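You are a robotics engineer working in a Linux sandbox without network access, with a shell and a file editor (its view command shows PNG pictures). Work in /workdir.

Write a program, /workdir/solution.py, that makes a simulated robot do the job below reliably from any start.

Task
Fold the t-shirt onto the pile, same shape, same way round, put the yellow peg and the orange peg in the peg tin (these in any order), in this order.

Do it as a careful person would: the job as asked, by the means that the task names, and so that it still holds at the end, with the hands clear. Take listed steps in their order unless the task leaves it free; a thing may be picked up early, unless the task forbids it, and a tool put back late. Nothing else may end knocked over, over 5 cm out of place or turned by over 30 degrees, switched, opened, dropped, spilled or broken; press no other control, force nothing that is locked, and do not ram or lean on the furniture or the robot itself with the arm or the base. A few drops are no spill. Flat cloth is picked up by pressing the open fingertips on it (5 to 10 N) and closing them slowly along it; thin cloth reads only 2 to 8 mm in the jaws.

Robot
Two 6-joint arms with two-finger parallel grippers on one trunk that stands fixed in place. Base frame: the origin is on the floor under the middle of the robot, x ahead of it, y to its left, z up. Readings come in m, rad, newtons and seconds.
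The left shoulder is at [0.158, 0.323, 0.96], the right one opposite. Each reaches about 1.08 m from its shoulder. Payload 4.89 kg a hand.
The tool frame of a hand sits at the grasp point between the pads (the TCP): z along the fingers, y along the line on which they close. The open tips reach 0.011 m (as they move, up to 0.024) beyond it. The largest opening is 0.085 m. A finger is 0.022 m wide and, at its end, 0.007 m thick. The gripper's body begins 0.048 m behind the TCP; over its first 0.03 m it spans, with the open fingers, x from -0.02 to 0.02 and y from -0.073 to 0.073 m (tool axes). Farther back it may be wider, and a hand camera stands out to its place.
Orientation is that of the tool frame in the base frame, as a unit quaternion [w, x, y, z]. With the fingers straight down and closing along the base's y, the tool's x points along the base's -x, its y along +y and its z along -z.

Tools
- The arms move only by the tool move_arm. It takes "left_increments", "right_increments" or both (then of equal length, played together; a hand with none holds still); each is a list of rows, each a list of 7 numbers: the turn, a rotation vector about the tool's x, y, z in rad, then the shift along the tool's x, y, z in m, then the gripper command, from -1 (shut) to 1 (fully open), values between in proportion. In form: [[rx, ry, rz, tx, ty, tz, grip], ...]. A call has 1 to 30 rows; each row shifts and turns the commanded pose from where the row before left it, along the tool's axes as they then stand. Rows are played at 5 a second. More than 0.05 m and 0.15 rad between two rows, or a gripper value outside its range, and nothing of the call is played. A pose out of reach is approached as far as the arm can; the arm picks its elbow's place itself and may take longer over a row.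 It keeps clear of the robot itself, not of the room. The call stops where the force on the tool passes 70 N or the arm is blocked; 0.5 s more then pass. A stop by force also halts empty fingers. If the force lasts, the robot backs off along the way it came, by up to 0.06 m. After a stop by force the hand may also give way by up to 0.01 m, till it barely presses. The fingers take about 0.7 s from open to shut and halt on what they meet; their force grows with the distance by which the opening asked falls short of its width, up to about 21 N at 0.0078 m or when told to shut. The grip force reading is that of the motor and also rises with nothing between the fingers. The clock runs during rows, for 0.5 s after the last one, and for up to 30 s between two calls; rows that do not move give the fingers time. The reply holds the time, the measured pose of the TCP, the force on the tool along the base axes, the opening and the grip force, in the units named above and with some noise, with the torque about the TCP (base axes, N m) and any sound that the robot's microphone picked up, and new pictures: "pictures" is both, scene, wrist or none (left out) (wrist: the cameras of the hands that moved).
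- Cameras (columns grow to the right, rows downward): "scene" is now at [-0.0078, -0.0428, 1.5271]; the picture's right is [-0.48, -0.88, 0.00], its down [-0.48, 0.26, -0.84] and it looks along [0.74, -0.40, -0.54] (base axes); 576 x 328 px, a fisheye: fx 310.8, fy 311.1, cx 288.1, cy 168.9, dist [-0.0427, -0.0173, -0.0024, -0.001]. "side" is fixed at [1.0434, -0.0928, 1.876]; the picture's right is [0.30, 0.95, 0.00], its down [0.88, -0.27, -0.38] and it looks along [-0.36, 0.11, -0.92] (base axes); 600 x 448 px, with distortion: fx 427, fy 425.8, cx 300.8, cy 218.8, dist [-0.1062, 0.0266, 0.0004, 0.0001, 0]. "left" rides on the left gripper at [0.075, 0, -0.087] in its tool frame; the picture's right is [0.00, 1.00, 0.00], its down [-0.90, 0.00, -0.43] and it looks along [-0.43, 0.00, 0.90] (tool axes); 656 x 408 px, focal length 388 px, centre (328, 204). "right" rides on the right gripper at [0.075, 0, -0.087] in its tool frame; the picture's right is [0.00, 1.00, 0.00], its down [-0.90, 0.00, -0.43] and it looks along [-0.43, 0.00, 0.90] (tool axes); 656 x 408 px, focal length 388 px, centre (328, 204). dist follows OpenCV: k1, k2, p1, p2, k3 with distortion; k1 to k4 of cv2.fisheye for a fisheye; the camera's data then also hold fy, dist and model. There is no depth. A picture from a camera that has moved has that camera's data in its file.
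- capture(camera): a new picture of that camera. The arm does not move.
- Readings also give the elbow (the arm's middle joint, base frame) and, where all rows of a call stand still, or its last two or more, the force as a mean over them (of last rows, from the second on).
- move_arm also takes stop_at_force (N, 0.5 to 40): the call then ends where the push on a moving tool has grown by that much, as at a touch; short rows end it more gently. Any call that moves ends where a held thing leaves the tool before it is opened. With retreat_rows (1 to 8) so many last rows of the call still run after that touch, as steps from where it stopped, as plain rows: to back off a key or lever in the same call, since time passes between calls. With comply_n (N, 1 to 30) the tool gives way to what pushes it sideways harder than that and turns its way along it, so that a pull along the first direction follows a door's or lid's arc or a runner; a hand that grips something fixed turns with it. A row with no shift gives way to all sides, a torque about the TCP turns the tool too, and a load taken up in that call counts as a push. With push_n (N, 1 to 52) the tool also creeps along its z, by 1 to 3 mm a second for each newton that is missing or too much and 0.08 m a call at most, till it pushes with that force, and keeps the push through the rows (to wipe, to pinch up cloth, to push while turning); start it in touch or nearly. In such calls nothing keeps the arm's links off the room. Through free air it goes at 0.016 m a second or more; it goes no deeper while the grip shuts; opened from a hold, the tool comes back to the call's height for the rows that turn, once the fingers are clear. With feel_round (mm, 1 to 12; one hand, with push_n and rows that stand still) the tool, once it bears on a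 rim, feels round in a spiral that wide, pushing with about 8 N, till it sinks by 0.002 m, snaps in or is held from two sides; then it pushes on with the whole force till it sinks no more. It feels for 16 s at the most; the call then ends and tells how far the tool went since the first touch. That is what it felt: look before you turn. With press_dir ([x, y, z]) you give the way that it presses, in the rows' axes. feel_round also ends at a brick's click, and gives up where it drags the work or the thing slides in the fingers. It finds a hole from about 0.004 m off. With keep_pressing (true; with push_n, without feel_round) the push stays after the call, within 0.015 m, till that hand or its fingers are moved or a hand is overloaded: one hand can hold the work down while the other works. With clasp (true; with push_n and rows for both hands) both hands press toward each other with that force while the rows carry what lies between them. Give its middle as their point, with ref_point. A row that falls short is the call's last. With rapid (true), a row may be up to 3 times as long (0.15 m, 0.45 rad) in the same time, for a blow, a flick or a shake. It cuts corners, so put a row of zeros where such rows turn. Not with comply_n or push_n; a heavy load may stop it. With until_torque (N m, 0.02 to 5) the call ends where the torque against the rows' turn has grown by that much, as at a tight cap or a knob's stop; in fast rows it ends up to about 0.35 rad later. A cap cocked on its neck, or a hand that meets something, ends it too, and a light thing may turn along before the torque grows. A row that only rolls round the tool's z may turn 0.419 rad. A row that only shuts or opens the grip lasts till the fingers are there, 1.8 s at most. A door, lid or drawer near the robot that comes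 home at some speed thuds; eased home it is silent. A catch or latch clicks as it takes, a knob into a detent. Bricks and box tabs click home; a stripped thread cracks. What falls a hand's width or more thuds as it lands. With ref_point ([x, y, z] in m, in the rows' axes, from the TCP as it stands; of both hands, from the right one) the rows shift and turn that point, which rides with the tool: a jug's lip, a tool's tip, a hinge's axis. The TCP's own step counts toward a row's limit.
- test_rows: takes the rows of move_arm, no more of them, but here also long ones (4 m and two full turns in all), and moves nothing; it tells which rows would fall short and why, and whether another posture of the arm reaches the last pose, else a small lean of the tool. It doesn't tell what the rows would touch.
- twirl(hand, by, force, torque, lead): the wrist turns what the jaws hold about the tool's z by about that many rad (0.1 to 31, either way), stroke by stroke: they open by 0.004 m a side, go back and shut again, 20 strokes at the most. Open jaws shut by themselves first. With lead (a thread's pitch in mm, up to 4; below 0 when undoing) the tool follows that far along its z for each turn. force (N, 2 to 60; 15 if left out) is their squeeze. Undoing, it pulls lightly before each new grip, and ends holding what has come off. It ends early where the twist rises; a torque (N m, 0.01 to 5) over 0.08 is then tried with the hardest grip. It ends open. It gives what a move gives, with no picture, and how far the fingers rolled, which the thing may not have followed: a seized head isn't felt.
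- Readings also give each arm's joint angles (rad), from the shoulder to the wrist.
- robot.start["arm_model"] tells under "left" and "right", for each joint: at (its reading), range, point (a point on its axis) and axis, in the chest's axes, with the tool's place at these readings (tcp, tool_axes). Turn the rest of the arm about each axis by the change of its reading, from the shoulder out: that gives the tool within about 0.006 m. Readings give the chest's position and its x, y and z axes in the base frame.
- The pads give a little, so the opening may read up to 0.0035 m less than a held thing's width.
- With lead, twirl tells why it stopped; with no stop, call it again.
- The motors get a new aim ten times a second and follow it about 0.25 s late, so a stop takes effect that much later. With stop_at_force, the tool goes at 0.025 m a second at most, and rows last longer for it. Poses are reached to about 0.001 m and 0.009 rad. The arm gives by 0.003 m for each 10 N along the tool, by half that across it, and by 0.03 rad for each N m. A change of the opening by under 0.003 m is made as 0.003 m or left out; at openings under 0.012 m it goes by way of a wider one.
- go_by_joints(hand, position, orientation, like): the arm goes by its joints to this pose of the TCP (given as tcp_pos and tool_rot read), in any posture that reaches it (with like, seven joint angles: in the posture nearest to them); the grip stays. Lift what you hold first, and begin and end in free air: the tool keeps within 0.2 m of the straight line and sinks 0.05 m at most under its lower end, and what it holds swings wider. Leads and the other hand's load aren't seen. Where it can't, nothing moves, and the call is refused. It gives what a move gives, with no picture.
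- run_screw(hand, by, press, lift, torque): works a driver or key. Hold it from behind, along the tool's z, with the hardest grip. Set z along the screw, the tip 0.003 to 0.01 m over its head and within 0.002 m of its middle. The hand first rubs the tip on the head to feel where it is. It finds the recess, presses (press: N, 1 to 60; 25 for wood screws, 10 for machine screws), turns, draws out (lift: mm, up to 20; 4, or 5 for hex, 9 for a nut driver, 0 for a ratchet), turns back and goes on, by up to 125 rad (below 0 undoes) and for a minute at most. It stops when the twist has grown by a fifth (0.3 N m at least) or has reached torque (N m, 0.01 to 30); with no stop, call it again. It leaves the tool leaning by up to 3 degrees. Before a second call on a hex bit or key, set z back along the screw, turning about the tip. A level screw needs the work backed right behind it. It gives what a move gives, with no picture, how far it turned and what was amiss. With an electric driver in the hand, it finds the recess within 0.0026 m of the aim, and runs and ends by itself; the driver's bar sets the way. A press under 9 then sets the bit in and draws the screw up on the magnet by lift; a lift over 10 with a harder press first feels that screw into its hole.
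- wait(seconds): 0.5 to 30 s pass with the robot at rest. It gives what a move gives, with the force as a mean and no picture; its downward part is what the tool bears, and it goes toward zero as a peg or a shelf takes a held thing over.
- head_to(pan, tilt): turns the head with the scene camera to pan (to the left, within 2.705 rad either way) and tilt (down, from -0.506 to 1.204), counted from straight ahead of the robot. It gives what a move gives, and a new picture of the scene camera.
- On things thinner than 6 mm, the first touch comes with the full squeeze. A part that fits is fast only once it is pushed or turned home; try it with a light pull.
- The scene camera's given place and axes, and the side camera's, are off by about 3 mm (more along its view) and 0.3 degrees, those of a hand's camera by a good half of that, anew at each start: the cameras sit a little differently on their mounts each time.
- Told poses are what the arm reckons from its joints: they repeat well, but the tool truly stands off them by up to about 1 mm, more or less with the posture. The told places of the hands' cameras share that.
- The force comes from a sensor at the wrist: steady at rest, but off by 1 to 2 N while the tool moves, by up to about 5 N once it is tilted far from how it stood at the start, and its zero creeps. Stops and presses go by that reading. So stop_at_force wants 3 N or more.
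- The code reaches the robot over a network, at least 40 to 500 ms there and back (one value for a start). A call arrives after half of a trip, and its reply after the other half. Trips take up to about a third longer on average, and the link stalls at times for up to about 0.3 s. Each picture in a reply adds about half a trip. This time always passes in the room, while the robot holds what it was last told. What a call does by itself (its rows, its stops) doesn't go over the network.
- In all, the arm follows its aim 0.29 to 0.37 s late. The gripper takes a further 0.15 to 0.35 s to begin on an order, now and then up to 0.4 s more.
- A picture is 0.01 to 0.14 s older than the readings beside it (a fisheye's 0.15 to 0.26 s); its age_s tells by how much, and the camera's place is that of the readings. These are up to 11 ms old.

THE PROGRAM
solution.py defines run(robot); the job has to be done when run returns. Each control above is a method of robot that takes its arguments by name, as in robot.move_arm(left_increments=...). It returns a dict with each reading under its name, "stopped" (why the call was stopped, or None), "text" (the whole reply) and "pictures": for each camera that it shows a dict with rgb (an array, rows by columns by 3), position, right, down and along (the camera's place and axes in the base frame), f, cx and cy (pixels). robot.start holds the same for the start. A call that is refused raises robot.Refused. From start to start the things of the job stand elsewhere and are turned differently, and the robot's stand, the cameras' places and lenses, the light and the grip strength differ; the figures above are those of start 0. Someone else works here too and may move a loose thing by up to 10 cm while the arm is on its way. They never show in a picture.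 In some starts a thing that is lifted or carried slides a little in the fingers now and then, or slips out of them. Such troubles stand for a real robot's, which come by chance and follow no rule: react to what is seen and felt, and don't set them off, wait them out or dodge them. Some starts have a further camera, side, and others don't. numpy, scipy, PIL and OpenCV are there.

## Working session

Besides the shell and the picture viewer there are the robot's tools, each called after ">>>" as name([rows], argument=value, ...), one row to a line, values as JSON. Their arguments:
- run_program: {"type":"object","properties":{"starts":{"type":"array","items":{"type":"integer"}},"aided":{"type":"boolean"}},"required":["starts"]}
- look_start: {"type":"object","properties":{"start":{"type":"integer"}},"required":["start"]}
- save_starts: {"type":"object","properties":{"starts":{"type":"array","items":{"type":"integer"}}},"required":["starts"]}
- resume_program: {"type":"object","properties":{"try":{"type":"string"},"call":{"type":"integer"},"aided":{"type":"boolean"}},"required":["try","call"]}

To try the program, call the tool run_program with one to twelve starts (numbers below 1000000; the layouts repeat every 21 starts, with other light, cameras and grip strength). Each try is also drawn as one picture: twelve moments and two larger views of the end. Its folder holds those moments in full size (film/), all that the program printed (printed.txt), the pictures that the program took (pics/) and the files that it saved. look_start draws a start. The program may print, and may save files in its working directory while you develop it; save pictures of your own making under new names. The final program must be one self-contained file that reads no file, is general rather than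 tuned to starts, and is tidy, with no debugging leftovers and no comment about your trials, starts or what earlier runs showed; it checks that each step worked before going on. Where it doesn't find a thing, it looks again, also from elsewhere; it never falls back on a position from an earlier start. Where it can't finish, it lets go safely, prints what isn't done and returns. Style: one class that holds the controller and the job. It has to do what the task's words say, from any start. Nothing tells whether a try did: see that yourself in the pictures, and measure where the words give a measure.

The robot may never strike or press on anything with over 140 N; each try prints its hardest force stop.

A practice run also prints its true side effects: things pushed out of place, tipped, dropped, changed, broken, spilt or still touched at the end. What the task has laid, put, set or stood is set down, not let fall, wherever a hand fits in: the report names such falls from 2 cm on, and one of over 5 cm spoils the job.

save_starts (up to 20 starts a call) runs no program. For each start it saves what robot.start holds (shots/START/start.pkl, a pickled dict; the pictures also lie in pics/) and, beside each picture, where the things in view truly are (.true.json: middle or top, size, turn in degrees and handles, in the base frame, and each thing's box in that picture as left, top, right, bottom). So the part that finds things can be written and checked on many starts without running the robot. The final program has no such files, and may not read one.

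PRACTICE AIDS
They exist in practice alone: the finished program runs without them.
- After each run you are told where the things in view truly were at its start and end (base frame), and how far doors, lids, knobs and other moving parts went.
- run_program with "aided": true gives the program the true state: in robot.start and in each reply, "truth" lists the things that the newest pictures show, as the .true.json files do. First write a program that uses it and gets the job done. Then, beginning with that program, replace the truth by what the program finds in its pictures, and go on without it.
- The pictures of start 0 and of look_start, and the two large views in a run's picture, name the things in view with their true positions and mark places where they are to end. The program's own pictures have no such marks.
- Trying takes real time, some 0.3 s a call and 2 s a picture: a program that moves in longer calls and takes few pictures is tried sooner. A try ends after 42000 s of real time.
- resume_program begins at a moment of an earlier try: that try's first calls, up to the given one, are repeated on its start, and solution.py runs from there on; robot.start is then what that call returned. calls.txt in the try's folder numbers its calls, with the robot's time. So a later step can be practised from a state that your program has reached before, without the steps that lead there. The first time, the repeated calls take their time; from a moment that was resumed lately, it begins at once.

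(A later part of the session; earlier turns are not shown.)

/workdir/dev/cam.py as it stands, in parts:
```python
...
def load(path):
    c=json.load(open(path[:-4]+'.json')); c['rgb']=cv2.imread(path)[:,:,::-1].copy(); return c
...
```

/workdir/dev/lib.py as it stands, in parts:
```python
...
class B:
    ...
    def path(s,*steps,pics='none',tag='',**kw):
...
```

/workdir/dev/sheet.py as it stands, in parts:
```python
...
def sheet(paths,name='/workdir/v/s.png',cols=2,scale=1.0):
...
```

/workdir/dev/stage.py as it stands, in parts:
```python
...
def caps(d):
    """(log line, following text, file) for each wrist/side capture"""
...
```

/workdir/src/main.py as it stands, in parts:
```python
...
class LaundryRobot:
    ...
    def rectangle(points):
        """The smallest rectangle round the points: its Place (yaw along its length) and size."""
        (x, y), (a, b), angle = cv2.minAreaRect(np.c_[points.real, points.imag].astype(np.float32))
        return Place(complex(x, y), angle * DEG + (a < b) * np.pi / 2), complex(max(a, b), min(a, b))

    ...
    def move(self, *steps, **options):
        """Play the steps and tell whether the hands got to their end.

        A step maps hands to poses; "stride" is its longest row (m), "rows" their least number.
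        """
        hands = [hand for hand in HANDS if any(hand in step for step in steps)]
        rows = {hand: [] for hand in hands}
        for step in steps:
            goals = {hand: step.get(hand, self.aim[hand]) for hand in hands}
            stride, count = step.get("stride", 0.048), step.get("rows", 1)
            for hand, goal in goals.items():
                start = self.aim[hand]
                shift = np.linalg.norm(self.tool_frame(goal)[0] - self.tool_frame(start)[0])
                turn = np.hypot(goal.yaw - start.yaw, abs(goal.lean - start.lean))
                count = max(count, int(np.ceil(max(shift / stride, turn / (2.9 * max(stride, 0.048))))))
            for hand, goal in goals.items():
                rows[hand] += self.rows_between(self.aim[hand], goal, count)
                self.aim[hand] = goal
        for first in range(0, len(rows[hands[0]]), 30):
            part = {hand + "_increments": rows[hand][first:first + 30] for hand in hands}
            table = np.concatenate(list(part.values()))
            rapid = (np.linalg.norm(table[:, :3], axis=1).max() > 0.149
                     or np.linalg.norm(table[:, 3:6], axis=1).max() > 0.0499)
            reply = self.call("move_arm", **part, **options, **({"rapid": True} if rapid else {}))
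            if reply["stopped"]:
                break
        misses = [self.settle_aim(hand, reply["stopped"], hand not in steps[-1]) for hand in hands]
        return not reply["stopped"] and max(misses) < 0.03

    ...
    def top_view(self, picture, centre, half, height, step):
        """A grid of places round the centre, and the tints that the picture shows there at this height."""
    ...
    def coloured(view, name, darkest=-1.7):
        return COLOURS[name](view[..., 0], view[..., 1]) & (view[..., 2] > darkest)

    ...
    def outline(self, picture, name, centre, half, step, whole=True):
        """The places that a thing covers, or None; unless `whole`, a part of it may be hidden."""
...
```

View /workdir/v/s.png

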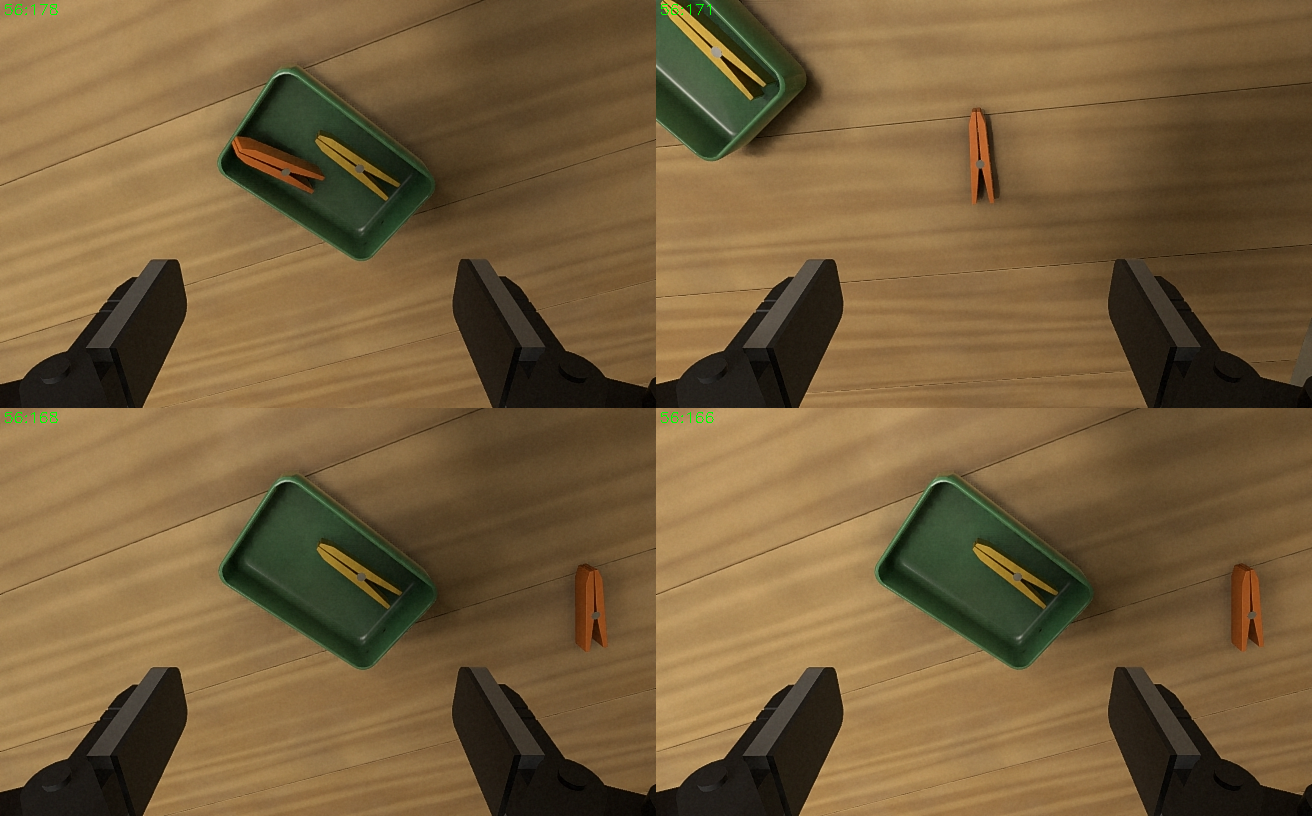

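```bash
cd /workdir && for n in 41 42 43 46 47 48 49 55 56 57 59; do echo "== $n"; grep -h -A1 -E "clamp_open_end|pinch<fold_onto" runs/015_start$n/printed.txt | grep -v "stops so far" | grep -v '^--' | sed -e 's/move_arm //; s/clamp_open_end<clamp_open_end<fold_onto_pile/clamp/; s/PICS.*//' | cut -c1-150; done | head -190
```

```text
== 41
[72 156.4|2327] clamp 10 R r: -0.065+0.089j z-0.017 F[1.4 1.2 0. ] o0.0853 
[73 158.2|2332] clamp 5  r: 0.010+0.090j z-0.017 F[ 0.5  0.8 -0.7] o0.0853 
[74 161.8|2406] feel<clamp_open_end<clamp_open_end 2  r: 0.011+0.090j z0.050 F[ 1.1  1.2 -0.6] o0.0853 
[75 164.4|2479] clamp 9  r: 0.002+0.091j z0.013 F[1.4 1.  0.6] o0.0041 
[75 164.4|2479] >> clamp 0.0041
[76 166.6|2551] pinch<fold_onto_pile<fold_onto_pile 7 R l: 0.152+0.105j z0.050 F[0.7 0.9 1.5] o0.0357 
[77 176.1|2979] pinch<fold_onto_pile<fold_onto_pile 15  l: 0.152+0.104j z0.018 F[ 0.3  0.1 -1. ] o0.0061 
[78 181.6|3168] carry_cloth<fold_onto_pile<fold_onto_pile 23  l: 0.071-0.225j z0.370 F[1.3 1.1 0.1] o0.0041 r: 0.061-0.378j z0.370 F[-0.4  1.6  0.8] o
== 42
[83 177.0|2320] clamp 10 R r: -0.069+0.212j z-0.017 F[-0.5  1.2  0.5] o0.0844 
[84 178.9|2328] clamp 5  r: 0.010+0.212j z-0.017 F[-0.8  1.9  0.4] o0.0844 
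[85 182.4|2382] feel<clamp_open_end<clamp_open_end 2  r: 0.010+0.212j z0.049 F[-0.3  1.4 -0.2] o0.0844 
[86 185.0|2453] clamp 9  r: 0.002+0.213j z0.012 F[-0.1  1.2  0.6] o0.004 
[86 185.0|2453] >> clamp 0.004
[87 187.2|2534] pinch<fold_onto_pile<fold_onto_pile 7 R l: 0.151+0.230j z0.051 F[ 0.1  0.1 -0.3] o0.0352 
[88 192.6|2773] pinch<fold_onto_pile<fold_onto_pile 15  l: 0.150+0.229j z0.019 F[ 0.6 -0.7 -0.2] o0.0032 
[89 198.2|2991] carry_cloth<fold_onto_pile<fold_onto_pile 24  l: 0.049-0.115j z0.371 F[-0.6 -0.7  0.5] o0.0029 r: 0.041-0.265j z0.370 F[-0.3  0.2 -0.3
== 43
[72 146.3|2226] clamp 10 R r: -0.065+0.090j z-0.017 F[-0.3  0.1 -0.3] o0.0833 
[73 148.1|2231] clamp 5  r: 0.010+0.090j z-0.017 F[-1.  -0.2 -1. ] o0.0833 
[74 151.6|2287] feel<clamp_open_end<clamp_open_end 2  r: 0.011+0.091j z0.050 F[-0.8  0.3 -1.7] o0.0833 
[75 154.1|2365] clamp 9  r: 0.002+0.091j z0.012 F[-0.5  0.1 -0.2] o0.004 
[75 154.1|2365] >> clamp 0.004
[76 156.3|2438] pinch<fold_onto_pile<fold_onto_pile 7 R l: 0.155+0.103j z0.051 F[ 0.2 -0.4  0.3] o0.0348 
[77 161.9|2691] pinch<fold_onto_pile<fold_onto_pile 15  l: 0.155+0.104j z0.018 F[-0.1 -0.1  0.1] o0.004 
[78 167.3|2924] carry_cloth<fold_onto_pile<fold_onto_pile 23  l: 0.059-0.225j z0.370 F[-1.4  0.  -0.8] o0.0036 r: 0.042-0.379j z0.371 F[-3.3  0.   0.5
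== 46
[83 171.5|2397] clamp 10 R r: -0.065+0.220j z-0.019 F[3.4 2.3 2.1] o0.0852 
[84 173.2|2403] clamp 5  r: 0.010+0.221j z-0.017 F[2.7 1.7 2.4] o0.0852 
[85 176.7|2453] feel<clamp_open_end<clamp_open_end 2  r: 0.010+0.221j z0.049 F[3.5 2.3 2.1] o0.0852 
[86 179.2|2521] clamp 9  r: 0.002+0.221j z0.013 F[2.7 1.8 3. ] o0.004 
[86 179.2|2521] >> clamp 0.004
[87 181.3|2592] pinch<fold_onto_pile<fold_onto_pile 7 R l: 0.156+0.231j z0.050 F[-0.1  0.3  0.9] o0.0348 
[88 186.3|2843] pinch<fold_onto_pile<fold_onto_pile 15  l: 0.156+0.232j z0.018 F[ 0.8  0.1 -0.1] o0.006 
[89 191.6|3033] carry_cloth<fold_onto_pile<fold_onto_pile 22  l: 0.073-0.105j z0.371 F[ 0.1  1.1 -0.2] o0.0056 r: 0.041-0.257j z0.370 F[ 1.7 -3.8 -1.4
== 47
[76 164.5|2248] clamp 10 R r: -0.065+0.183j z-0.017 F[ 0.7 -1.1  0.2] o0.0852 
[77 166.3|2253] clamp 5  r: 0.010+0.190j z-0.017 F[ 0.4 -1.4  0. ] o0.0852 
[78 169.8|2317] feel<clamp_open_end<clamp_open_end 2  r: 0.010+0.190j z0.050 F[ 0.5 -0.7 -0.7] o0.0852 
[79 172.4|2393] clamp 9  r: 0.001+0.189j z0.013 F[ 0.8 -1.1  1. ] o0.0052 
[79 172.4|2393] >> clamp 0.0052
[80 174.6|2465] pinch<fold_onto_pile<fold_onto_pile 7 R l: 0.140+0.213j z0.050 F[ 0.   0.4 -0.1] o0.0352 
[81 179.7|2673] pinch<fold_onto_pile<fold_onto_pile 15  l: 0.139+0.214j z0.018 F[-0.3  0.  -0.5] o0.0036 
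[82 185.1|2902] carry_cloth<fold_onto_pile<fold_onto_pile 23  l: 0.051-0.125j z0.370 F[-0.8 -0.9  0. ] o0.0032 r: 0.049-0.268j z0.369 F[0.7 0.3 0. ] o
== 48
[87 212.7|2718] clamp 10 R r: -0.063+0.196j z-0.018 F[-3.4  0.4 -1.4] o0.0827 
[88 214.7|2726] clamp 4  r: 0.010+0.199j z-0.017 F[-3.9  0.1 -1.9] o0.0827 
[89 218.6|2818] feel<clamp_open_end<clamp_open_end 2  r: 0.010+0.199j z0.050 F[-3.6 -0.1 -1.4] o0.0827 
[90 221.6|2911] clamp 9  r: 0.002+0.198j z0.012 F[-3.4  0.1 -0.2] o0.0035 
[91 224.4|2987] clamp 8  r: -0.061+0.198j z0.040 F[-3.3  0.4 -2. ] o0.0847 
[92 226.2|3020] clamp 3  r: -0.062+0.199j z-0.017 F[-3.4  0.4 -0.6] o0.0847 
[93 228.2|3030] clamp 4  r: 0.014+0.199j z-0.017 F[-4.1  0.3 -1.3] o0.0847 
[94 232.1|3099] feel<clamp_open_end<clamp_open_end 2  r: 0.013+0.199j z0.050 F[-3.6  0.2 -1. ] o0.0847 
[95 235.1|3195] clamp 9  r: 0.004+0.199j z0.012 F[-3.6  0.4 -0.7] o0.0035 
[96 237.9|3280] clamp 8  r: -0.060+0.198j z0.039 F[-3.1  0.1 -0.9] o0.0851 
[97 239.7|3316] clamp 3  r: -0.060+0.198j z-0.017 F[-3.4 -0.2 -1.2] o0.0851 
[98 241.7|3330] clamp 4  r: 0.016+0.199j z-0.017 F[-3.8  0.4 -1.1] o0.0851 
[99 244.3|3367] feel<clamp_open_end<clamp_open_end 2  r: 0.015+0.199j z0.010 F[-5.7 -0.6  0.2] o0.0856 
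   ! stopped in row 2 (right hand): the force on the tool changed by as much as was asked; the commanded pose now lies on the row's line, as far along
[100 246.1|3400] clamp 3  r: -0.060+0.198j z-0.018 F[-3.1 -0.3 -1.2] o0.0851 
[101 248.1|3415] clamp 4  r: 0.014+0.199j z-0.018 F[-3.5  0.8 -1.7] o0.0851 
[102 252.0|3476] feel<clamp_open_end<clamp_open_end 2  r: 0.014+0.199j z0.050 F[-3.4 -0.3 -1.4] o0.0851 
[103 255.0|3554] clamp 9  r: 0.006+0.200j z0.012 F[-3.2  0.1 -1.1] o0.0035 
[103 255.0|3554] >> clamp 0.0035
[104 257.8|3627] pinch<fold_onto_pile<fold_onto_pile 7 R l: 0.156+0.216j z0.050 F[ 0.4 -0.2 -0.7] o0.0356 
[105 267.8|3907] pinch<fold_onto_pile<fold_onto_pile 15  l: 0.157+0.215j z0.018 F[ 0.2 -0.5 -1.3] o0.0024 
[106 274.0|4039] carry_cloth<fold_onto_pile<fold_onto_pile 25  l: 0.061-0.130j z0.371 F[-0.4  0.5  0.5] o0.0024 r: 0.063-0.283j z0.371 F[-1.7 -3.6 -1.
== 49
[72 152.6|2268] clamp 10 R r: -0.067+0.139j z-0.016 F[ 2.3 -1.   1.4] o0.0832 
[73 154.3|2273] clamp 5  r: 0.011+0.139j z-0.017 F[ 1.8 -0.6  1.3] o0.0832 
[74 157.7|2331] feel<clamp_open_end<clamp_open_end 2  r: 0.010+0.139j z0.050 F[ 2.4 -1.2  0.8] o0.0832 
[75 160.2|2403] clamp 9  r: 0.002+0.139j z0.012 F[ 2.2 -0.4  1.5] o0.0042 
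[75 160.2|2403] >> clamp 0.0042
[76 162.3|2468] pinch<fold_onto_pile<fold_onto_pile 7 R l: 0.157+0.153j z0.051 F[-0.4 -0.3  0.2] o0.0357 
[77 171.9|2872] pinch<fold_onto_pile<fold_onto_pile 15  l: 0.156+0.152j z0.019 F[ 0.  -0.4 -1. ] o0.003 
[78 177.0|3045] carry_cloth<fold_onto_pile<fold_onto_pile 22  l: 0.072-0.181j z0.370 F[-0.2 -0.3 -0.8] o0.003 r: 0.043-0.335j z0.370 F[ 3.1 -1.   0.4]
== 55
[83 206.5|2453] clamp 11 R r: -0.072+0.295j z-0.021 F[ 0.9 -1.8 -0.1] o0.0831 
[84 208.9|2460] clamp 5  r: 0.007+0.297j z-0.017 F[ 0.6 -2.1 -0.2] o0.0831 
[85 212.8|2529] feel<clamp_open_end<clamp_open_end 2  r: 0.009+0.297j z0.049 F[ 1.1 -2.3 -1.1] o0.0831 
[86 216.0|2636] clamp 9  r: 0.001+0.296j z0.012 F[ 1.  -1.8 -0.1] o0.0043 
[86 216.0|2636] >> clamp 0.0043
[87 218.7|2748] pinch<fold_onto_pile<fold_onto_pile 7 R l: 0.154+0.309j z0.050 F[ 1.  -0.7  1.8] o0.0353 
[88 228.9|3217] pinch<fold_onto_pile<fold_onto_pile 15  l: 0.154+0.309j z0.018 F[ 1.1 -1.1  1. ] o0.0031 
[89 235.2|3449] carry_cloth<fold_onto_pile<fold_onto_pile 25  l: 0.036-0.036j z0.371 F[ 1.  -0.1 -0.3] o0.0028 r: 0.046-0.189j z0.372 F[ 2.8 -1.4  0.4
== 56
[76 158.8|2251] clamp 10 R r: -0.063+0.078j z-0.016 F[-1.7  0.1 -0.5] o0.0852 
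[77 161.2|2258] clamp 4  r: 0.010+0.080j z-0.017 F[-2.2  0.6 -0.5] o0.0852 
[78 164.7|2315] feel<clamp_open_end<clamp_open_end 2  r: 0.009+0.080j z0.050 F[-1.6  0.4 -1.1] o0.0852 
[79 167.3|2388] clamp 9  r: 0.001+0.080j z0.012 F[-1.5 -0.1  1.5] o0.0036 
[80 169.7|2445] clamp 8  r: -0.060+0.079j z0.039 F[-1.4  0.  -0.7] o0.0852 
[81 171.1|2472] clamp 3  r: -0.060+0.079j z-0.018 F[-1.5  0.7 -0.4] o0.0852 
[82 172.7|2480] clamp 4  r: 0.014+0.080j z-0.017 F[-1.4  0.5 -0.6] o0.0852 
[83 176.1|2547] feel<clamp_open_end<clamp_open_end 2  r: 0.013+0.081j z0.050 F[-1.6  0.4 -0.6] o0.0852 
[84 178.7|2632] clamp 9  r: 0.004+0.080j z0.012 F[-1.4  0.2  0.4] o0.0036 
[85 181.1|2692] clamp 8  r: -0.061+0.079j z0.040 F[-1.3  0.6 -0.4] o0.0852 
[86 182.5|2738] clamp 3  r: -0.061+0.079j z-0.018 F[-1.5  0.4 -0.2] o0.0852 
[87 184.1|2754] clamp 4  r: 0.017+0.080j z-0.017 F[-1.5  0.2 -0.3] o0.0852 
[88 186.3|2812] feel<clamp_open_end<clamp_open_end 2  r: 0.016+0.080j z0.009 F[-3.5 -0.9 -4.4] o0.0852 
   ! stopped in row 2 (right hand): the force on the tool changed by as much as was asked; the commanded pose now lies on the row's line, as far along
[89 187.7|2844] clamp 3  r: -0.060+0.079j z-0.018 F[-1.   0.5 -0.3] o0.0852 
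[90 189.3|2859] clamp 4  r: 0.013+0.080j z-0.017 F[-1.5  0.1 -0.2] o0.0852 
[91 192.8|2920] feel<clamp_open_end<clamp_open_end 2  r: 0.014+0.081j z0.050 F[-1.4  0.2 -0.9] o0.0852 
[92 195.3|2992] clamp 9  r: 0.006+0.081j z0.013 F[-1.4  0.1  0. ] o0.0036 
[92 195.3|2992] >> clamp 0.0036
[93 197.5|3070] pinch<fold_onto_pile<fold_onto_pile 7 R l: 0.150+0.096j z0.050 F[0.  0.  0.4] o0.0356 
[94 207.3|3458] pinch<fold_onto_pile<fold_onto_pile 15  l: 0.150+0.095j z0.018 F[-0.4 -0.9 -0.2] o0.004 
[95 212.7|3619] carry_cloth<fold_onto_pile<fold_onto_pile 23  l: 0.079-0.227j z0.371 F[-0.5  0.1  0.1] o0.004 r: 0.060-0.373j z0.370 F[-1.8  0.2 -1.3]
== 57
[79 170.1|2289] clamp 10 R r: -0.065+0.221j z-0.017 F[-2.4 -1.1 -1.9] o0.0845 
[80 171.9|2302] clamp 5  r: 0.011+0.222j z-0.017 F[-2.8 -1.2 -2.3] o0.0845 
[81 175.4|2374] feel<clamp_open_end<clamp_open_end 2  r: 0.011+0.222j z0.049 F[-2.4 -0.9 -2.7] o0.0845 
[82 178.1|2445] clamp 9  r: 0.002+0.222j z0.012 F[-2.2 -1.2 -1.5] o0.0045 
[82 178.1|2445] >> clamp 0.0045
[83 180.3|2513] pinch<fold_onto_pile<fold_onto_pile 7 R l: 0.154+0.235j z0.050 F[0.  0.4 0.1] o0.0352 
[84 185.4|2722] pinch<fold_onto_pile<fold_onto_pile 15  l: 0.154+0.235j z0.018 F[-0.2  0.9 -0.2] o0.0045 
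[85 191.1|2964] carry_cloth<fold_onto_pile<fold_onto_pile 24  l: 0.071-0.101j z0.370 F[-0.3  1.2  0.8] o0.0032 r: 0.063-0.254j z0.370 F[-1.8 -2.6 -1.6
== 59
[80 173.0|2277] clamp 10 R r: -0.067+0.203j z-0.014 F[ 1.2 -0.4  1.1] o0.0831 
[81 174.8|2287] clamp 5  r: 0.010+0.203j z-0.016 F[ 1.  -0.4  0.9] o0.0831 
[82 178.3|2358] feel<clamp_open_end<clamp_open_end 2  r: 0.010+0.203j z0.049 F[ 1.  -0.6 -0.3] o0.0831 
[83 180.9|2433] clamp 9  r: 0.002+0.203j z0.012 F[ 1.2 -0.7  0.6] o0.0039 
[83 180.9|2433] >> clamp 0.0039
[84 183.1|2505] pinch<fold_onto_pile<fold_onto_pile 7 R l: 0.154+0.221j z0.050 F[-0.2  0.7  0.5] o0.0351 
[85 192.9|2961] pinch<fold_onto_pile<fold_onto_pile 15  l: 0.155+0.220j z0.018 F[-0.7  0.2  0.4] o0.0024 
[86 198.3|3139] carry_cloth<fold_onto_pile<fold_onto_pile 23  l: 0.060-0.108j z0.371 F[0.9 0.3 0. ] o0.0024 r: 0.041-0.264j z0.368 F[ 0.9 -0.6 -1. ] o
```

```bash
cd /workdir && cat dev/cam.py | head -40; python3 - <<'P'
import re,glob
import numpy as np
for d in sorted(glob.glob('runs/01[1-5]_*')):
    for l in open(d+'/printed.txt'):
        m=re.search(r'>> (yellow peg|orange peg) (\S+) (\S+) true (\S+) (\S+)',l)
        if m:
            e=abs(complex(m[2])-complex(m[4]))
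            if e>0.007: print(d,l.strip(),round(e,3))
P
grep -n "fold_line" -A16 src/main_013.py | head -60
```

```text
import numpy as np, cv2, json
def load(path):
    c=json.load(open(path[:-4]+'.json')); c['rgb']=cv2.imread(path)[:,:,::-1].copy(); return c
def project(c,P):
    A=np.array([c['right'],c['down'],c['along']],float); q=(np.asarray(P,float)-np.array(c['position']))@A.T
    z=np.maximum(q[...,2],1e-6); x=q[...,0]/z; y=q[...,1]/z
    m=c.get('model')
    if m=='fisheye':
        k=c['dist']; r=np.hypot(x,y)+1e-12; t=np.minimum(np.arctan(r),1.3); s=t*(1+k[0]*t**2+k[1]*t**4+k[2]*t**6+k[3]*t**8)/r; x=x*s;y=y*s
    elif m=='radial':
        k=c['dist']; r2=x*x+y*y; s=1+k[0]*r2+k[1]*r2*r2; x,y=x*s+2*k[2]*x*y+k[3]*(r2+2*x*x),y*s+k[2]*(r2+2*y*y)+2*k[3]*x*y
    return np.stack([c['f']*x+c['cx'],c.get('fy',c['f'])*y+c['cy']],-1)
def ray(c,uv):
    uv=np.asarray(uv,float).reshape(-1,1,2); K=np.array([[c['f'],0,c['cx']],[0,c.get('fy',c['f']),c['cy']],[0,0,1]])
    m=c.get('model')
    if m=='fisheye': n=cv2.fisheye.undistortPoints(uv,K,np.array(c['dist'],float))
    elif m=='radial': n=cv2.undistortPoints(uv,K,np.array(c['dist'],float))
    else: n=cv2.undistortPoints(uv,K,None)
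    n=n.reshape(-1,2); d=np.c_[n,np.ones(len(n))]@np.array([c['right'],c['down'],c['along']],float)
    return d/np.linalg.norm(d,axis=1,keepdims=True)
def onplane(c,uv,z):
    d=ray(c,uv); p=np.array(c['position']); return p+d*((z-p[2])/d[:,2])[:,None]
def ortho(c,x0,x1,y0,y1,res,z=0.74):
    xs=np.arange(x1,x0,-res); ys=np.arange(y1,y0,-res)
    P=np.stack([*np.meshgrid(xs,ys,indexing='ij'),np.full((len(xs),len(ys)),z)],-1)
    uv=project(c,P).astype(np.float32)
    return cv2.remap(np.ascontiguousarray(c['rgb'][:,:,::-1]),uv[...,0],uv[...,1],cv2.INTER_LINEAR)
runs/015_start56 [141 290.7|4209] >> orange peg 0.337+0.338j 2 true 0.318+0.340j 178 0.019
923:    def fold_line(self):
924-        """The line by which the halved shirt is carried: where it meets the waist, and its way to the collar."""
925-        at = self.places["shirt"]
926-        grid, view = self.top_view(self.look_at("left", at, 0.33, way=-np.pi / 2), at, 0.27, 0.012, 0.0015)
927-        cloth = self.patches(self.morph(self.coloured(view, "shirt"), cv2.MORPH_CLOSE, 7))
928-        disc = self.print_in(view, cloth[0]) if cloth else np.zeros(1)
929-        if disc.sum() < 60:
930-            raise RuntimeError("the halved shirt does not lie face up")
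931-        middle = grid[disc].mean()
932-        waist, down = self.far_edge(grid[cloth[0]], middle.imag)
933-        return Place(waist + 1j * (((middle - waist) / down).imag + FOLD_LINE) * down, np.pi + np.angle(down))
934-
935-    def clamp_open_end(self, line):
936-        """With the right hand, scoop up the halved shirt's layers where they hang over the edge, and clamp them."""
937-        collar = self.unit(line.yaw)
938-
939-        def jaws(depth, height, width, swing):
--
965:        line = self.fold_line()
966-        waist = Pose(line.at + 0.02 * self.unit(line.yaw), 0.0, line.yaw - np.pi, 0j, PINCH_WIDTH)
967-        if not (self.clamp_open_end(line) and self.pinch({"left": waist})):
968-            return False
969-        start = self.aim["left"].at
970-        span = abs(self.aim["right"].at - start) + 0.002
971-        yaw = self.wrap(self.pile.yaw + 2 * DEG, 1.5 * np.pi)
972-
973-        def hold(at, height, part=1.0):
974-            way = line.yaw + part * (yaw - line.yaw)
975-            collar = self.unit(way)
976-            return {"left": self.in_reach("left", Pose(at, height, way - np.pi, part * (15 + 15j) * DEG * collar, 0.0)),
977-                    "right": self.in_reach("right", Pose(at + span * collar, height, way - 1.5 * np.pi,
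978-                                                         -CLAMP_LEAN * collar, 0.0))}
979-
980-        way_down = [(self.pile.at - complex(0.098, aside) * self.unit(yaw), self.pile_height + height)
981-                    for aside, height in Z_FOLD]
```

```bash
cd /workdir && grep -n "^FOLD_LINE\|^Z_FOLD" -A2 src/main_013.py; cat > dev/peg1.py <<'P'
"""peg1.py: peg outlines on all saved close looks of aided runs"""
import sys,re,glob; sys.path[:0]=['/workdir/dev','/workdir/src']
from cam import *; from sheet import sheet; from stage import caps
import main as M
def bot(d):
    T=open(d+'/printed.txt').read(); org,inw=re.findall(r'>> table \((\S+)\) (\S+)',T)[-1]
    s=M.LaundryRobot.__new__(M.LaundryRobot); s.origin=complex(org); s.inward=np.exp(1j*np.radians(float(inw))); s.table_z=0.74; s.table_ends=(-1,1); return s
def pic(f):
    c=load(f)
    for k in ('position','right','down','along'): c[k]=np.array(c[k])
    return c
if __name__=='__main__':
  rows=[]; ims=[]
  for d in sorted(glob.glob('/workdir/runs/01[1-9]_*')):
    try: s=bot(d)
    except Exception: continue
    for l,nx,f in caps(d):
        m=re.search(r'>> (yellow peg|orange peg) (\S+) (\S+) true (\S+) (\S+)',nx)
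        if not m: continue
        c=pic(f); t=complex(m[4]); p=s.outline(c,m[1],t,0.22,0.001)
        if p is None: print(d,f,'NONE'); continue
        (at,yaw),size=s.rectangle(p); rows.append((size.real,size.imag,len(p),abs(at-t),m[1],f))
        if size.real<0.066 or size.real>0.082:
            g,v=s.top_view(c,t,0.06,0.011,0.0005); im=np.hstack([np.clip(128+v[...,0]*300,0,255),np.clip(128+v[...,1]*300,0,255),np.clip(128+v[...,2]*100,0,255),255*s.coloured(v,m[1])]).astype(np.uint8); ims.append(cv2.cvtColor(im,cv2.COLOR_GRAY2BGR))
  rows.sort()
  for r in rows[:8]+rows[-5:]: print(r)
  print(len(rows),np.percentile([r[0] for r in rows],[5,50,95]))
  if ims: sheet(ims[:6],cols=1)
P
OMP_NUM_THREADS=1 python3 dev/peg1.py
```

```text
30:FOLD_LINE = 0.08  # from the shirt's middle to the line by which it is carried
31-CLAMP_LEAN = 70 * DEG
32-LAYER = 0.0012  # what one layer of cloth reads between the fingers
--
34:Z_FOLD = ((0.09, 0.3), (-0.025, 0.205), (-0.095, 0.168), (-0.08, 0.132), (-0.025, 0.095), (0.02, 0.038),
35-          (0.048, 0.025), (0.068, 0.023))
36-
(0.030999984592199326, 0.0169999860227108, 345, 0.019659556864375788, 'orange peg', '/workdir/runs/015_start56/pics/171_left.png')
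(0.07099999487400055, 0.01600000262260437, 943, 0.004271988617912347, 'orange peg', '/workdir/runs/013_start3/pics/171_left.png')
(0.07156196981668472, 0.02048380859196186, 1162, 0.003082919591109599, 'orange peg', '/workdir/runs/013_start20/pics/020_left.png')
(0.07183366268873215, 0.016363658010959625, 876, 0.0021926378039511816, 'orange peg', '/workdir/runs/013_start9/pics/037_right.png')
(0.07200001180171967, 0.018000006675720215, 1009, 0.004123105509969085, 'orange peg', '/workdir/runs/015_start47/pics/151_left.png')
(0.0721248984336853, 0.018384775146842003, 987, 0.0028284102660342857, 'orange peg', '/workdir/runs/013_start19/pics/020_left.png')
(0.07217074930667877, 0.020592188462615013, 1109, 0.003386919053813918, 'orange peg', '/workdir/runs/015_start55/pics/030_left.png')
(0.07220972329378128, 0.02054535411298275, 1177, 0.004860120178201256, 'orange peg', '/workdir/runs/015_start47/pics/020_left.png')
(0.08050456643104553, 0.020761122927069664, 1336, 0.0032125101379882116, 'yellow peg', '/workdir/runs/011_start7/pics/139_left.png')
(0.08058156818151474, 0.02111484669148922, 1326, 0.0030727874720757626, 'yellow peg', '/workdir/runs/012_start7/pics/133_left.png')
(0.08102139085531235, 0.018273957073688507, 1077, 0.0044786099521447135, 'yellow peg', '/workdir/runs/015_start42/pics/020_left.png')
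(0.08206608891487122, 0.017960360273718834, 1122, 0.0032303927560760827, 'yellow peg', '/workdir/runs/013_start0/pics/020_left.png')
(0.08216025680303574, 0.020794440060853958, 1305, 0.0030283735997733725, 'yellow peg', '/workdir/runs/015_start49/pics/134_left.png')
162 [0.07236889 0.07499999 0.07899839]
```

View /workdir/v/s.png

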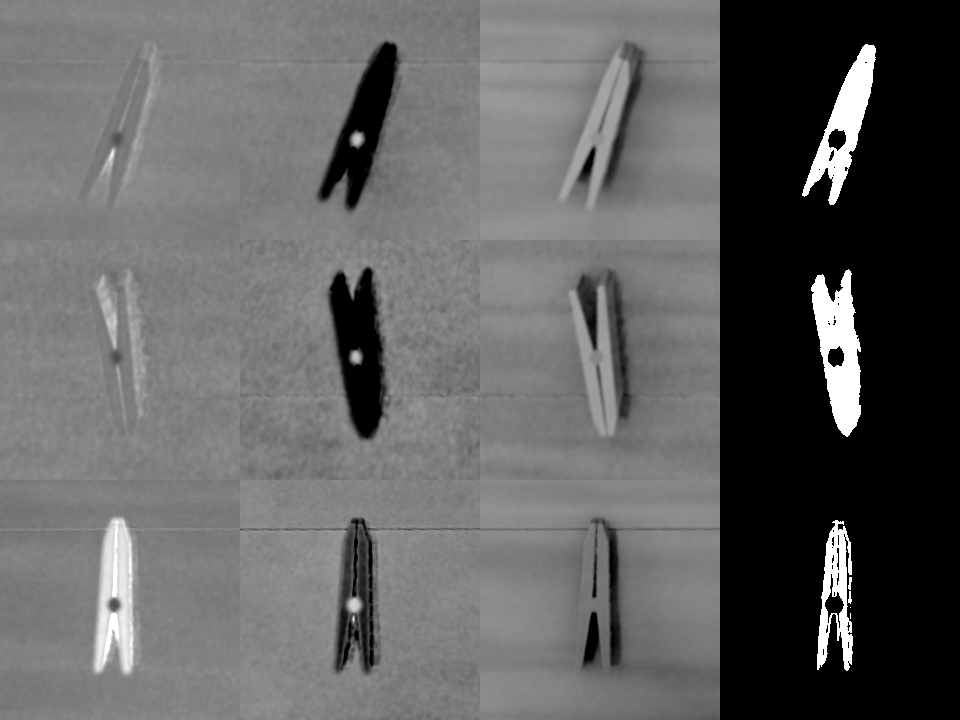

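```bash
cd /workdir && grep -h -E ">> mismatch" runs/01*/printed.txt | awk '{print $NF}' | sort | uniq -c | tail -5; grep -E ">> moved .*False|RELEASE|STOPPED|MOVE FELL" runs/01[0-5]*/printed.txt | cut -c1-230; grep -h "^   !" runs/01[0-5]*/printed.txt | sed -e 's/[0-9.-]\+/N/g' | cut -c1-140 | sort | uniq -c | sort -rn | head -20
```

```text
      1 0.02331
      1 0.02336
      1 0.02386
      1 0.02391
      1 0.02518
runs/011_start15/printed.txt:[17 28.5|81] >> moved yellow peg 0.181-0.021j -> 0.180+0.380j False
runs/011_start15/printed.txt:[137 267.8|3978] >> moved yellow peg 0.179-0.019j -> 0.085+0.196j False
runs/011_start36/printed.txt:[22 34.7|97] >> moved yellow peg 0.184-0.024j -> 0.180+0.380j False
runs/013_start7/printed.txt:[73 154.3|2176] >> STOPPED stopped in row 15 (right hand): the held thing left the tool; the commanded pose is now the measured one
runs/013_start7/printed.txt:[73 154.3|2176] >> MOVE FELL SHORT clamp_open_end
runs/013_start7/printed.txt:[73 154.3|2176] >> RELEASE
runs/013_start7/printed.txt:[83 180.2|2944] >> STOPPED stopped in row 2 (right hand): the force on the tool passed its limit at 108 N (the readings are from after the stop); the commanded pose is now the measured one
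runs/013_start7/printed.txt:[83 180.2|2944] >> MOVE FELL SHORT carry_cloth
runs/013_start7/printed.txt:[84 182.3|3027] >> RELEASE
runs/013_start7/printed.txt:[94 208.7|3810] >> STOPPED stopped in row 3 (right hand): the force on the tool passed its limit at 85 N (the readings are from after the stop); the commanded pose is now the measured one
runs/013_start7/printed.txt:[94 208.7|3810] >> MOVE FELL SHORT carry_cloth
runs/013_start7/printed.txt:[95 210.8|3872] >> RELEASE
    149    ! stopped in row N (right hand): the force on the tool changed by as much as was asked; the commanded pose now lies on the row's line, as
    136    ! stops so far: N, the hardest at N N
     72    ! stopped in row N (left hand): the force on the tool changed by as much as was asked; the commanded pose now lies on the row's line, as 
     14    ! right hand out of reach, approached as far as the arm can: row N (row N: joint N at its end (N is at the shoulder); short by N m and N 
     12    ! left hand out of reach, approached as far as the arm can: row N (row N: the arm would meet the other arm; short by N m and N rad)
      4    ! right hand out of reach, approached as far as the arm can: row N (row N: the arm would meet the other arm; short by N m and N rad)
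      4    ! left hand out of reach, approached as far as the arm can: row N (row N: joint N at its end (N is at the shoulder); short by N m and N r
      3    ! stopped in row N (left hand): the held thing left the tool; the commanded pose is now the measured one
      2    ! stopped in row N (right hand): the held thing left the tool; the commanded pose is now the measured one
      2    ! stopped in row N (right hand): the force on the tool passed its limit at N N (the readings are from after the stop); the commanded pose
      1    ! stopped in row N (right hand): the force on the tool passed its limit at N N (the readings are from after the stop) (hand on the other 
      1    ! right hand out of reach, approached as far as the arm can: row N (row N: the arm would meet the robot's body; short by N m and N rad)
```

```bash
cd /workdir && grep -E ">> mismatch" runs/01*/printed.txt | awk '$NF>0.0005' | cut -c1-150; echo; grep -B3 -A2 "held thing left" runs/011_*/printed.txt runs/010_*/printed.txt runs/012_*/printed.txt| cut -c1-230; grep -E "out of reach, approached" runs/015*/printed.txt | cut -c1-260
```

```text
runs/011_start13/printed.txt:[40 76.6|248] >> mismatch 0.02253
runs/011_start13/printed.txt:[45 84.2|275] >> mismatch 0.02024
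runs/011_start13/printed.txt:[50 91.8|303] >> mismatch 0.02036
runs/011_start15/printed.txt:[39 63.4|190] >> mismatch 0.02336
runs/011_start15/printed.txt:[44 69.2|214] >> mismatch 0.02331
runs/011_start15/printed.txt:[49 75.9|239] >> mismatch 0.02314
runs/011_start2/printed.txt:[40 61.5|192] >> mismatch 0.00078
runs/011_start34/printed.txt:[40 75.9|237] >> mismatch 0.01988
runs/011_start34/printed.txt:[45 81.6|259] >> mismatch 0.02011
runs/011_start34/printed.txt:[50 87.9|282] >> mismatch 0.01985
runs/011_start34/printed.txt:[102 205.4|2714] >> mismatch 0.00627
runs/011_start34/printed.txt:[108 211.5|2737] >> mismatch 0.00382
runs/011_start34/printed.txt:[113 217.8|2761] >> mismatch 0.00115
runs/011_start36/printed.txt:[51 82.9|272] >> mismatch 0.02391
runs/011_start36/printed.txt:[56 89.9|298] >> mismatch 0.02386
runs/011_start36/printed.txt:[61 95.9|321] >> mismatch 0.02518
runs/011_start5/printed.txt:[33 64.7|196] >> mismatch 0.00076
runs/011_start6/printed.txt:[40 72.4|226] >> mismatch 0.02209
runs/011_start6/printed.txt:[45 79.0|252] >> mismatch 0.02185
runs/011_start6/printed.txt:[50 85.9|277] >> mismatch 0.02163
runs/011_start7/printed.txt:[33 52.0|159] >> mismatch 0.01145
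runs/011_start7/printed.txt:[38 58.1|179] >> mismatch 0.01156
runs/011_start7/printed.txt:[43 64.3|201] >> mismatch 0.01081

runs/011_start18/printed.txt-[56 110.9|1360] >> waist (array([ 0.086+0.143j,  0.094-0.103j, -0.073+0.j   ]), np.float64(0.24578905077860608)) true 0.082+0.021j -0 corners 0.294-0.098j 0.287+0.169j 0.025+0.186j -0.010-0.170j neck -
runs/011_start18/printed.txt-[57 121.0|1624] move_arm pinch<halve_onto_pile<halve_onto_pile 16 R l: 0.089+0.144j z0.003 F[2.1 0.1 8.3] o0.008 r: 0.094-0.102j z0.003 F[0.3 0.  4.2] o0.0036
runs/011_start18/printed.txt-[58 123.1|1686] move_arm carry_cloth<halve_onto_pile<halve_onto_pile 27  l: 0.087+0.145j z0.205 F[ 0.   0.5 -0.4] o0.0 r: 0.093-0.104j z0.207 F[-0.4 -0.3 -0.2] o0.0036
runs/011_start18/printed.txt:   ! stopped in row 5 (left hand): the held thing left the tool; the commanded pose is now the measured one
runs/011_start18/printed.txt-[58 123.1|1686] >> PUT BACK
runs/011_start18/printed.txt-[59 123.1|1697] capture snap<put_back<carry_cloth left 
--
runs/011_start33/printed.txt-[75 159.3|2851] >> print 0.016 own (23+104j z40) (80-128j z0) (26-150j z-67) (31+64j z47) neck (127+13j z39) out (105+94j z54) (-101+94j z49) (-94-132j z21) (80-128j z0) top 0.082
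runs/011_start33/printed.txt-[76 178.8|4259] move_arm pinch<tuck<tuck 17 R l: 0.025-0.224j z0.049 F[-6.7 -1.8 14. ] o0.0051 r: 0.039-0.347j z0.044 F[-5.   0.7 12.2] o0.0168
runs/011_start33/printed.txt-[77 180.2|4323] move_arm carry_cloth<tuck<tuck 5  l: 0.086-0.217j z0.142 F[ 1.2 -0.7 -0.3] o0.0051 r: 0.119-0.341j z0.180 F[-0.1  0.5 -0.8] o0.0
runs/011_start33/printed.txt:   ! stopped in row 4 (right hand): the held thing left the tool; the commanded pose is now the measured one
runs/011_start33/printed.txt-[77 180.2|4323] >> PUT BACK
runs/011_start33/printed.txt-[78 180.2|4330] capture snap<put_back<carry_cloth left 
--
runs/010_start29/printed.txt-[58 123.1|3032] >> print -0.026
runs/010_start29/printed.txt-[59 133.3|3506] move_arm pinch<tuck<tuck 17 R l: 0.176-0.162j z0.050 F[-1.3 -0.7 10. ] o0.0083 r: 0.173-0.306j z0.046 F[-2.8  0.7 12.3] o0.004
runs/010_start29/printed.txt-[60 134.8|3590] move_arm tuck<tuck<tuck_sides 13  l: 0.132-0.162j z0.147 F[ 0.6  1.1 -1.6] o0.0 r: 0.114-0.306j z0.187 F[-0.2  0.8 -0.2] o0.0036
runs/010_start29/printed.txt:   ! stopped in row 5 (left hand): the held thing left the tool; the commanded pose is now the measured one
runs/010_start29/printed.txt-[61 134.8|3597] capture snap<tuck<tuck left 
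runs/010_start29/printed.txt-[62 134.8|3603] capture snap<tuck<tuck right 
--
runs/010_start34/printed.txt-[73 160.7|2705] capture look_at<look_at<print_offset right 
runs/010_start34/printed.txt-[73 160.7|2705] >> print -0.027
runs/010_start34/printed.txt-[74 166.1|2991] move_arm pinch<tuck<tuck 17 R l: 0.168-0.047j z0.047 F[ 1.5 -0.9  1.6] o0.0 r: 0.168-0.188j z0.048 F[-0.6 -0.4  3.6] o0.0072
runs/010_start34/printed.txt:   ! stopped in row 14 (left hand): the held thing left the tool; the commanded pose is now the measured one
runs/010_start34/printed.txt-[75 166.1|2998] capture snap<pinch<tuck left 
runs/010_start34/printed.txt-[76 166.1|3005] capture snap<pinch<tuck right 
```

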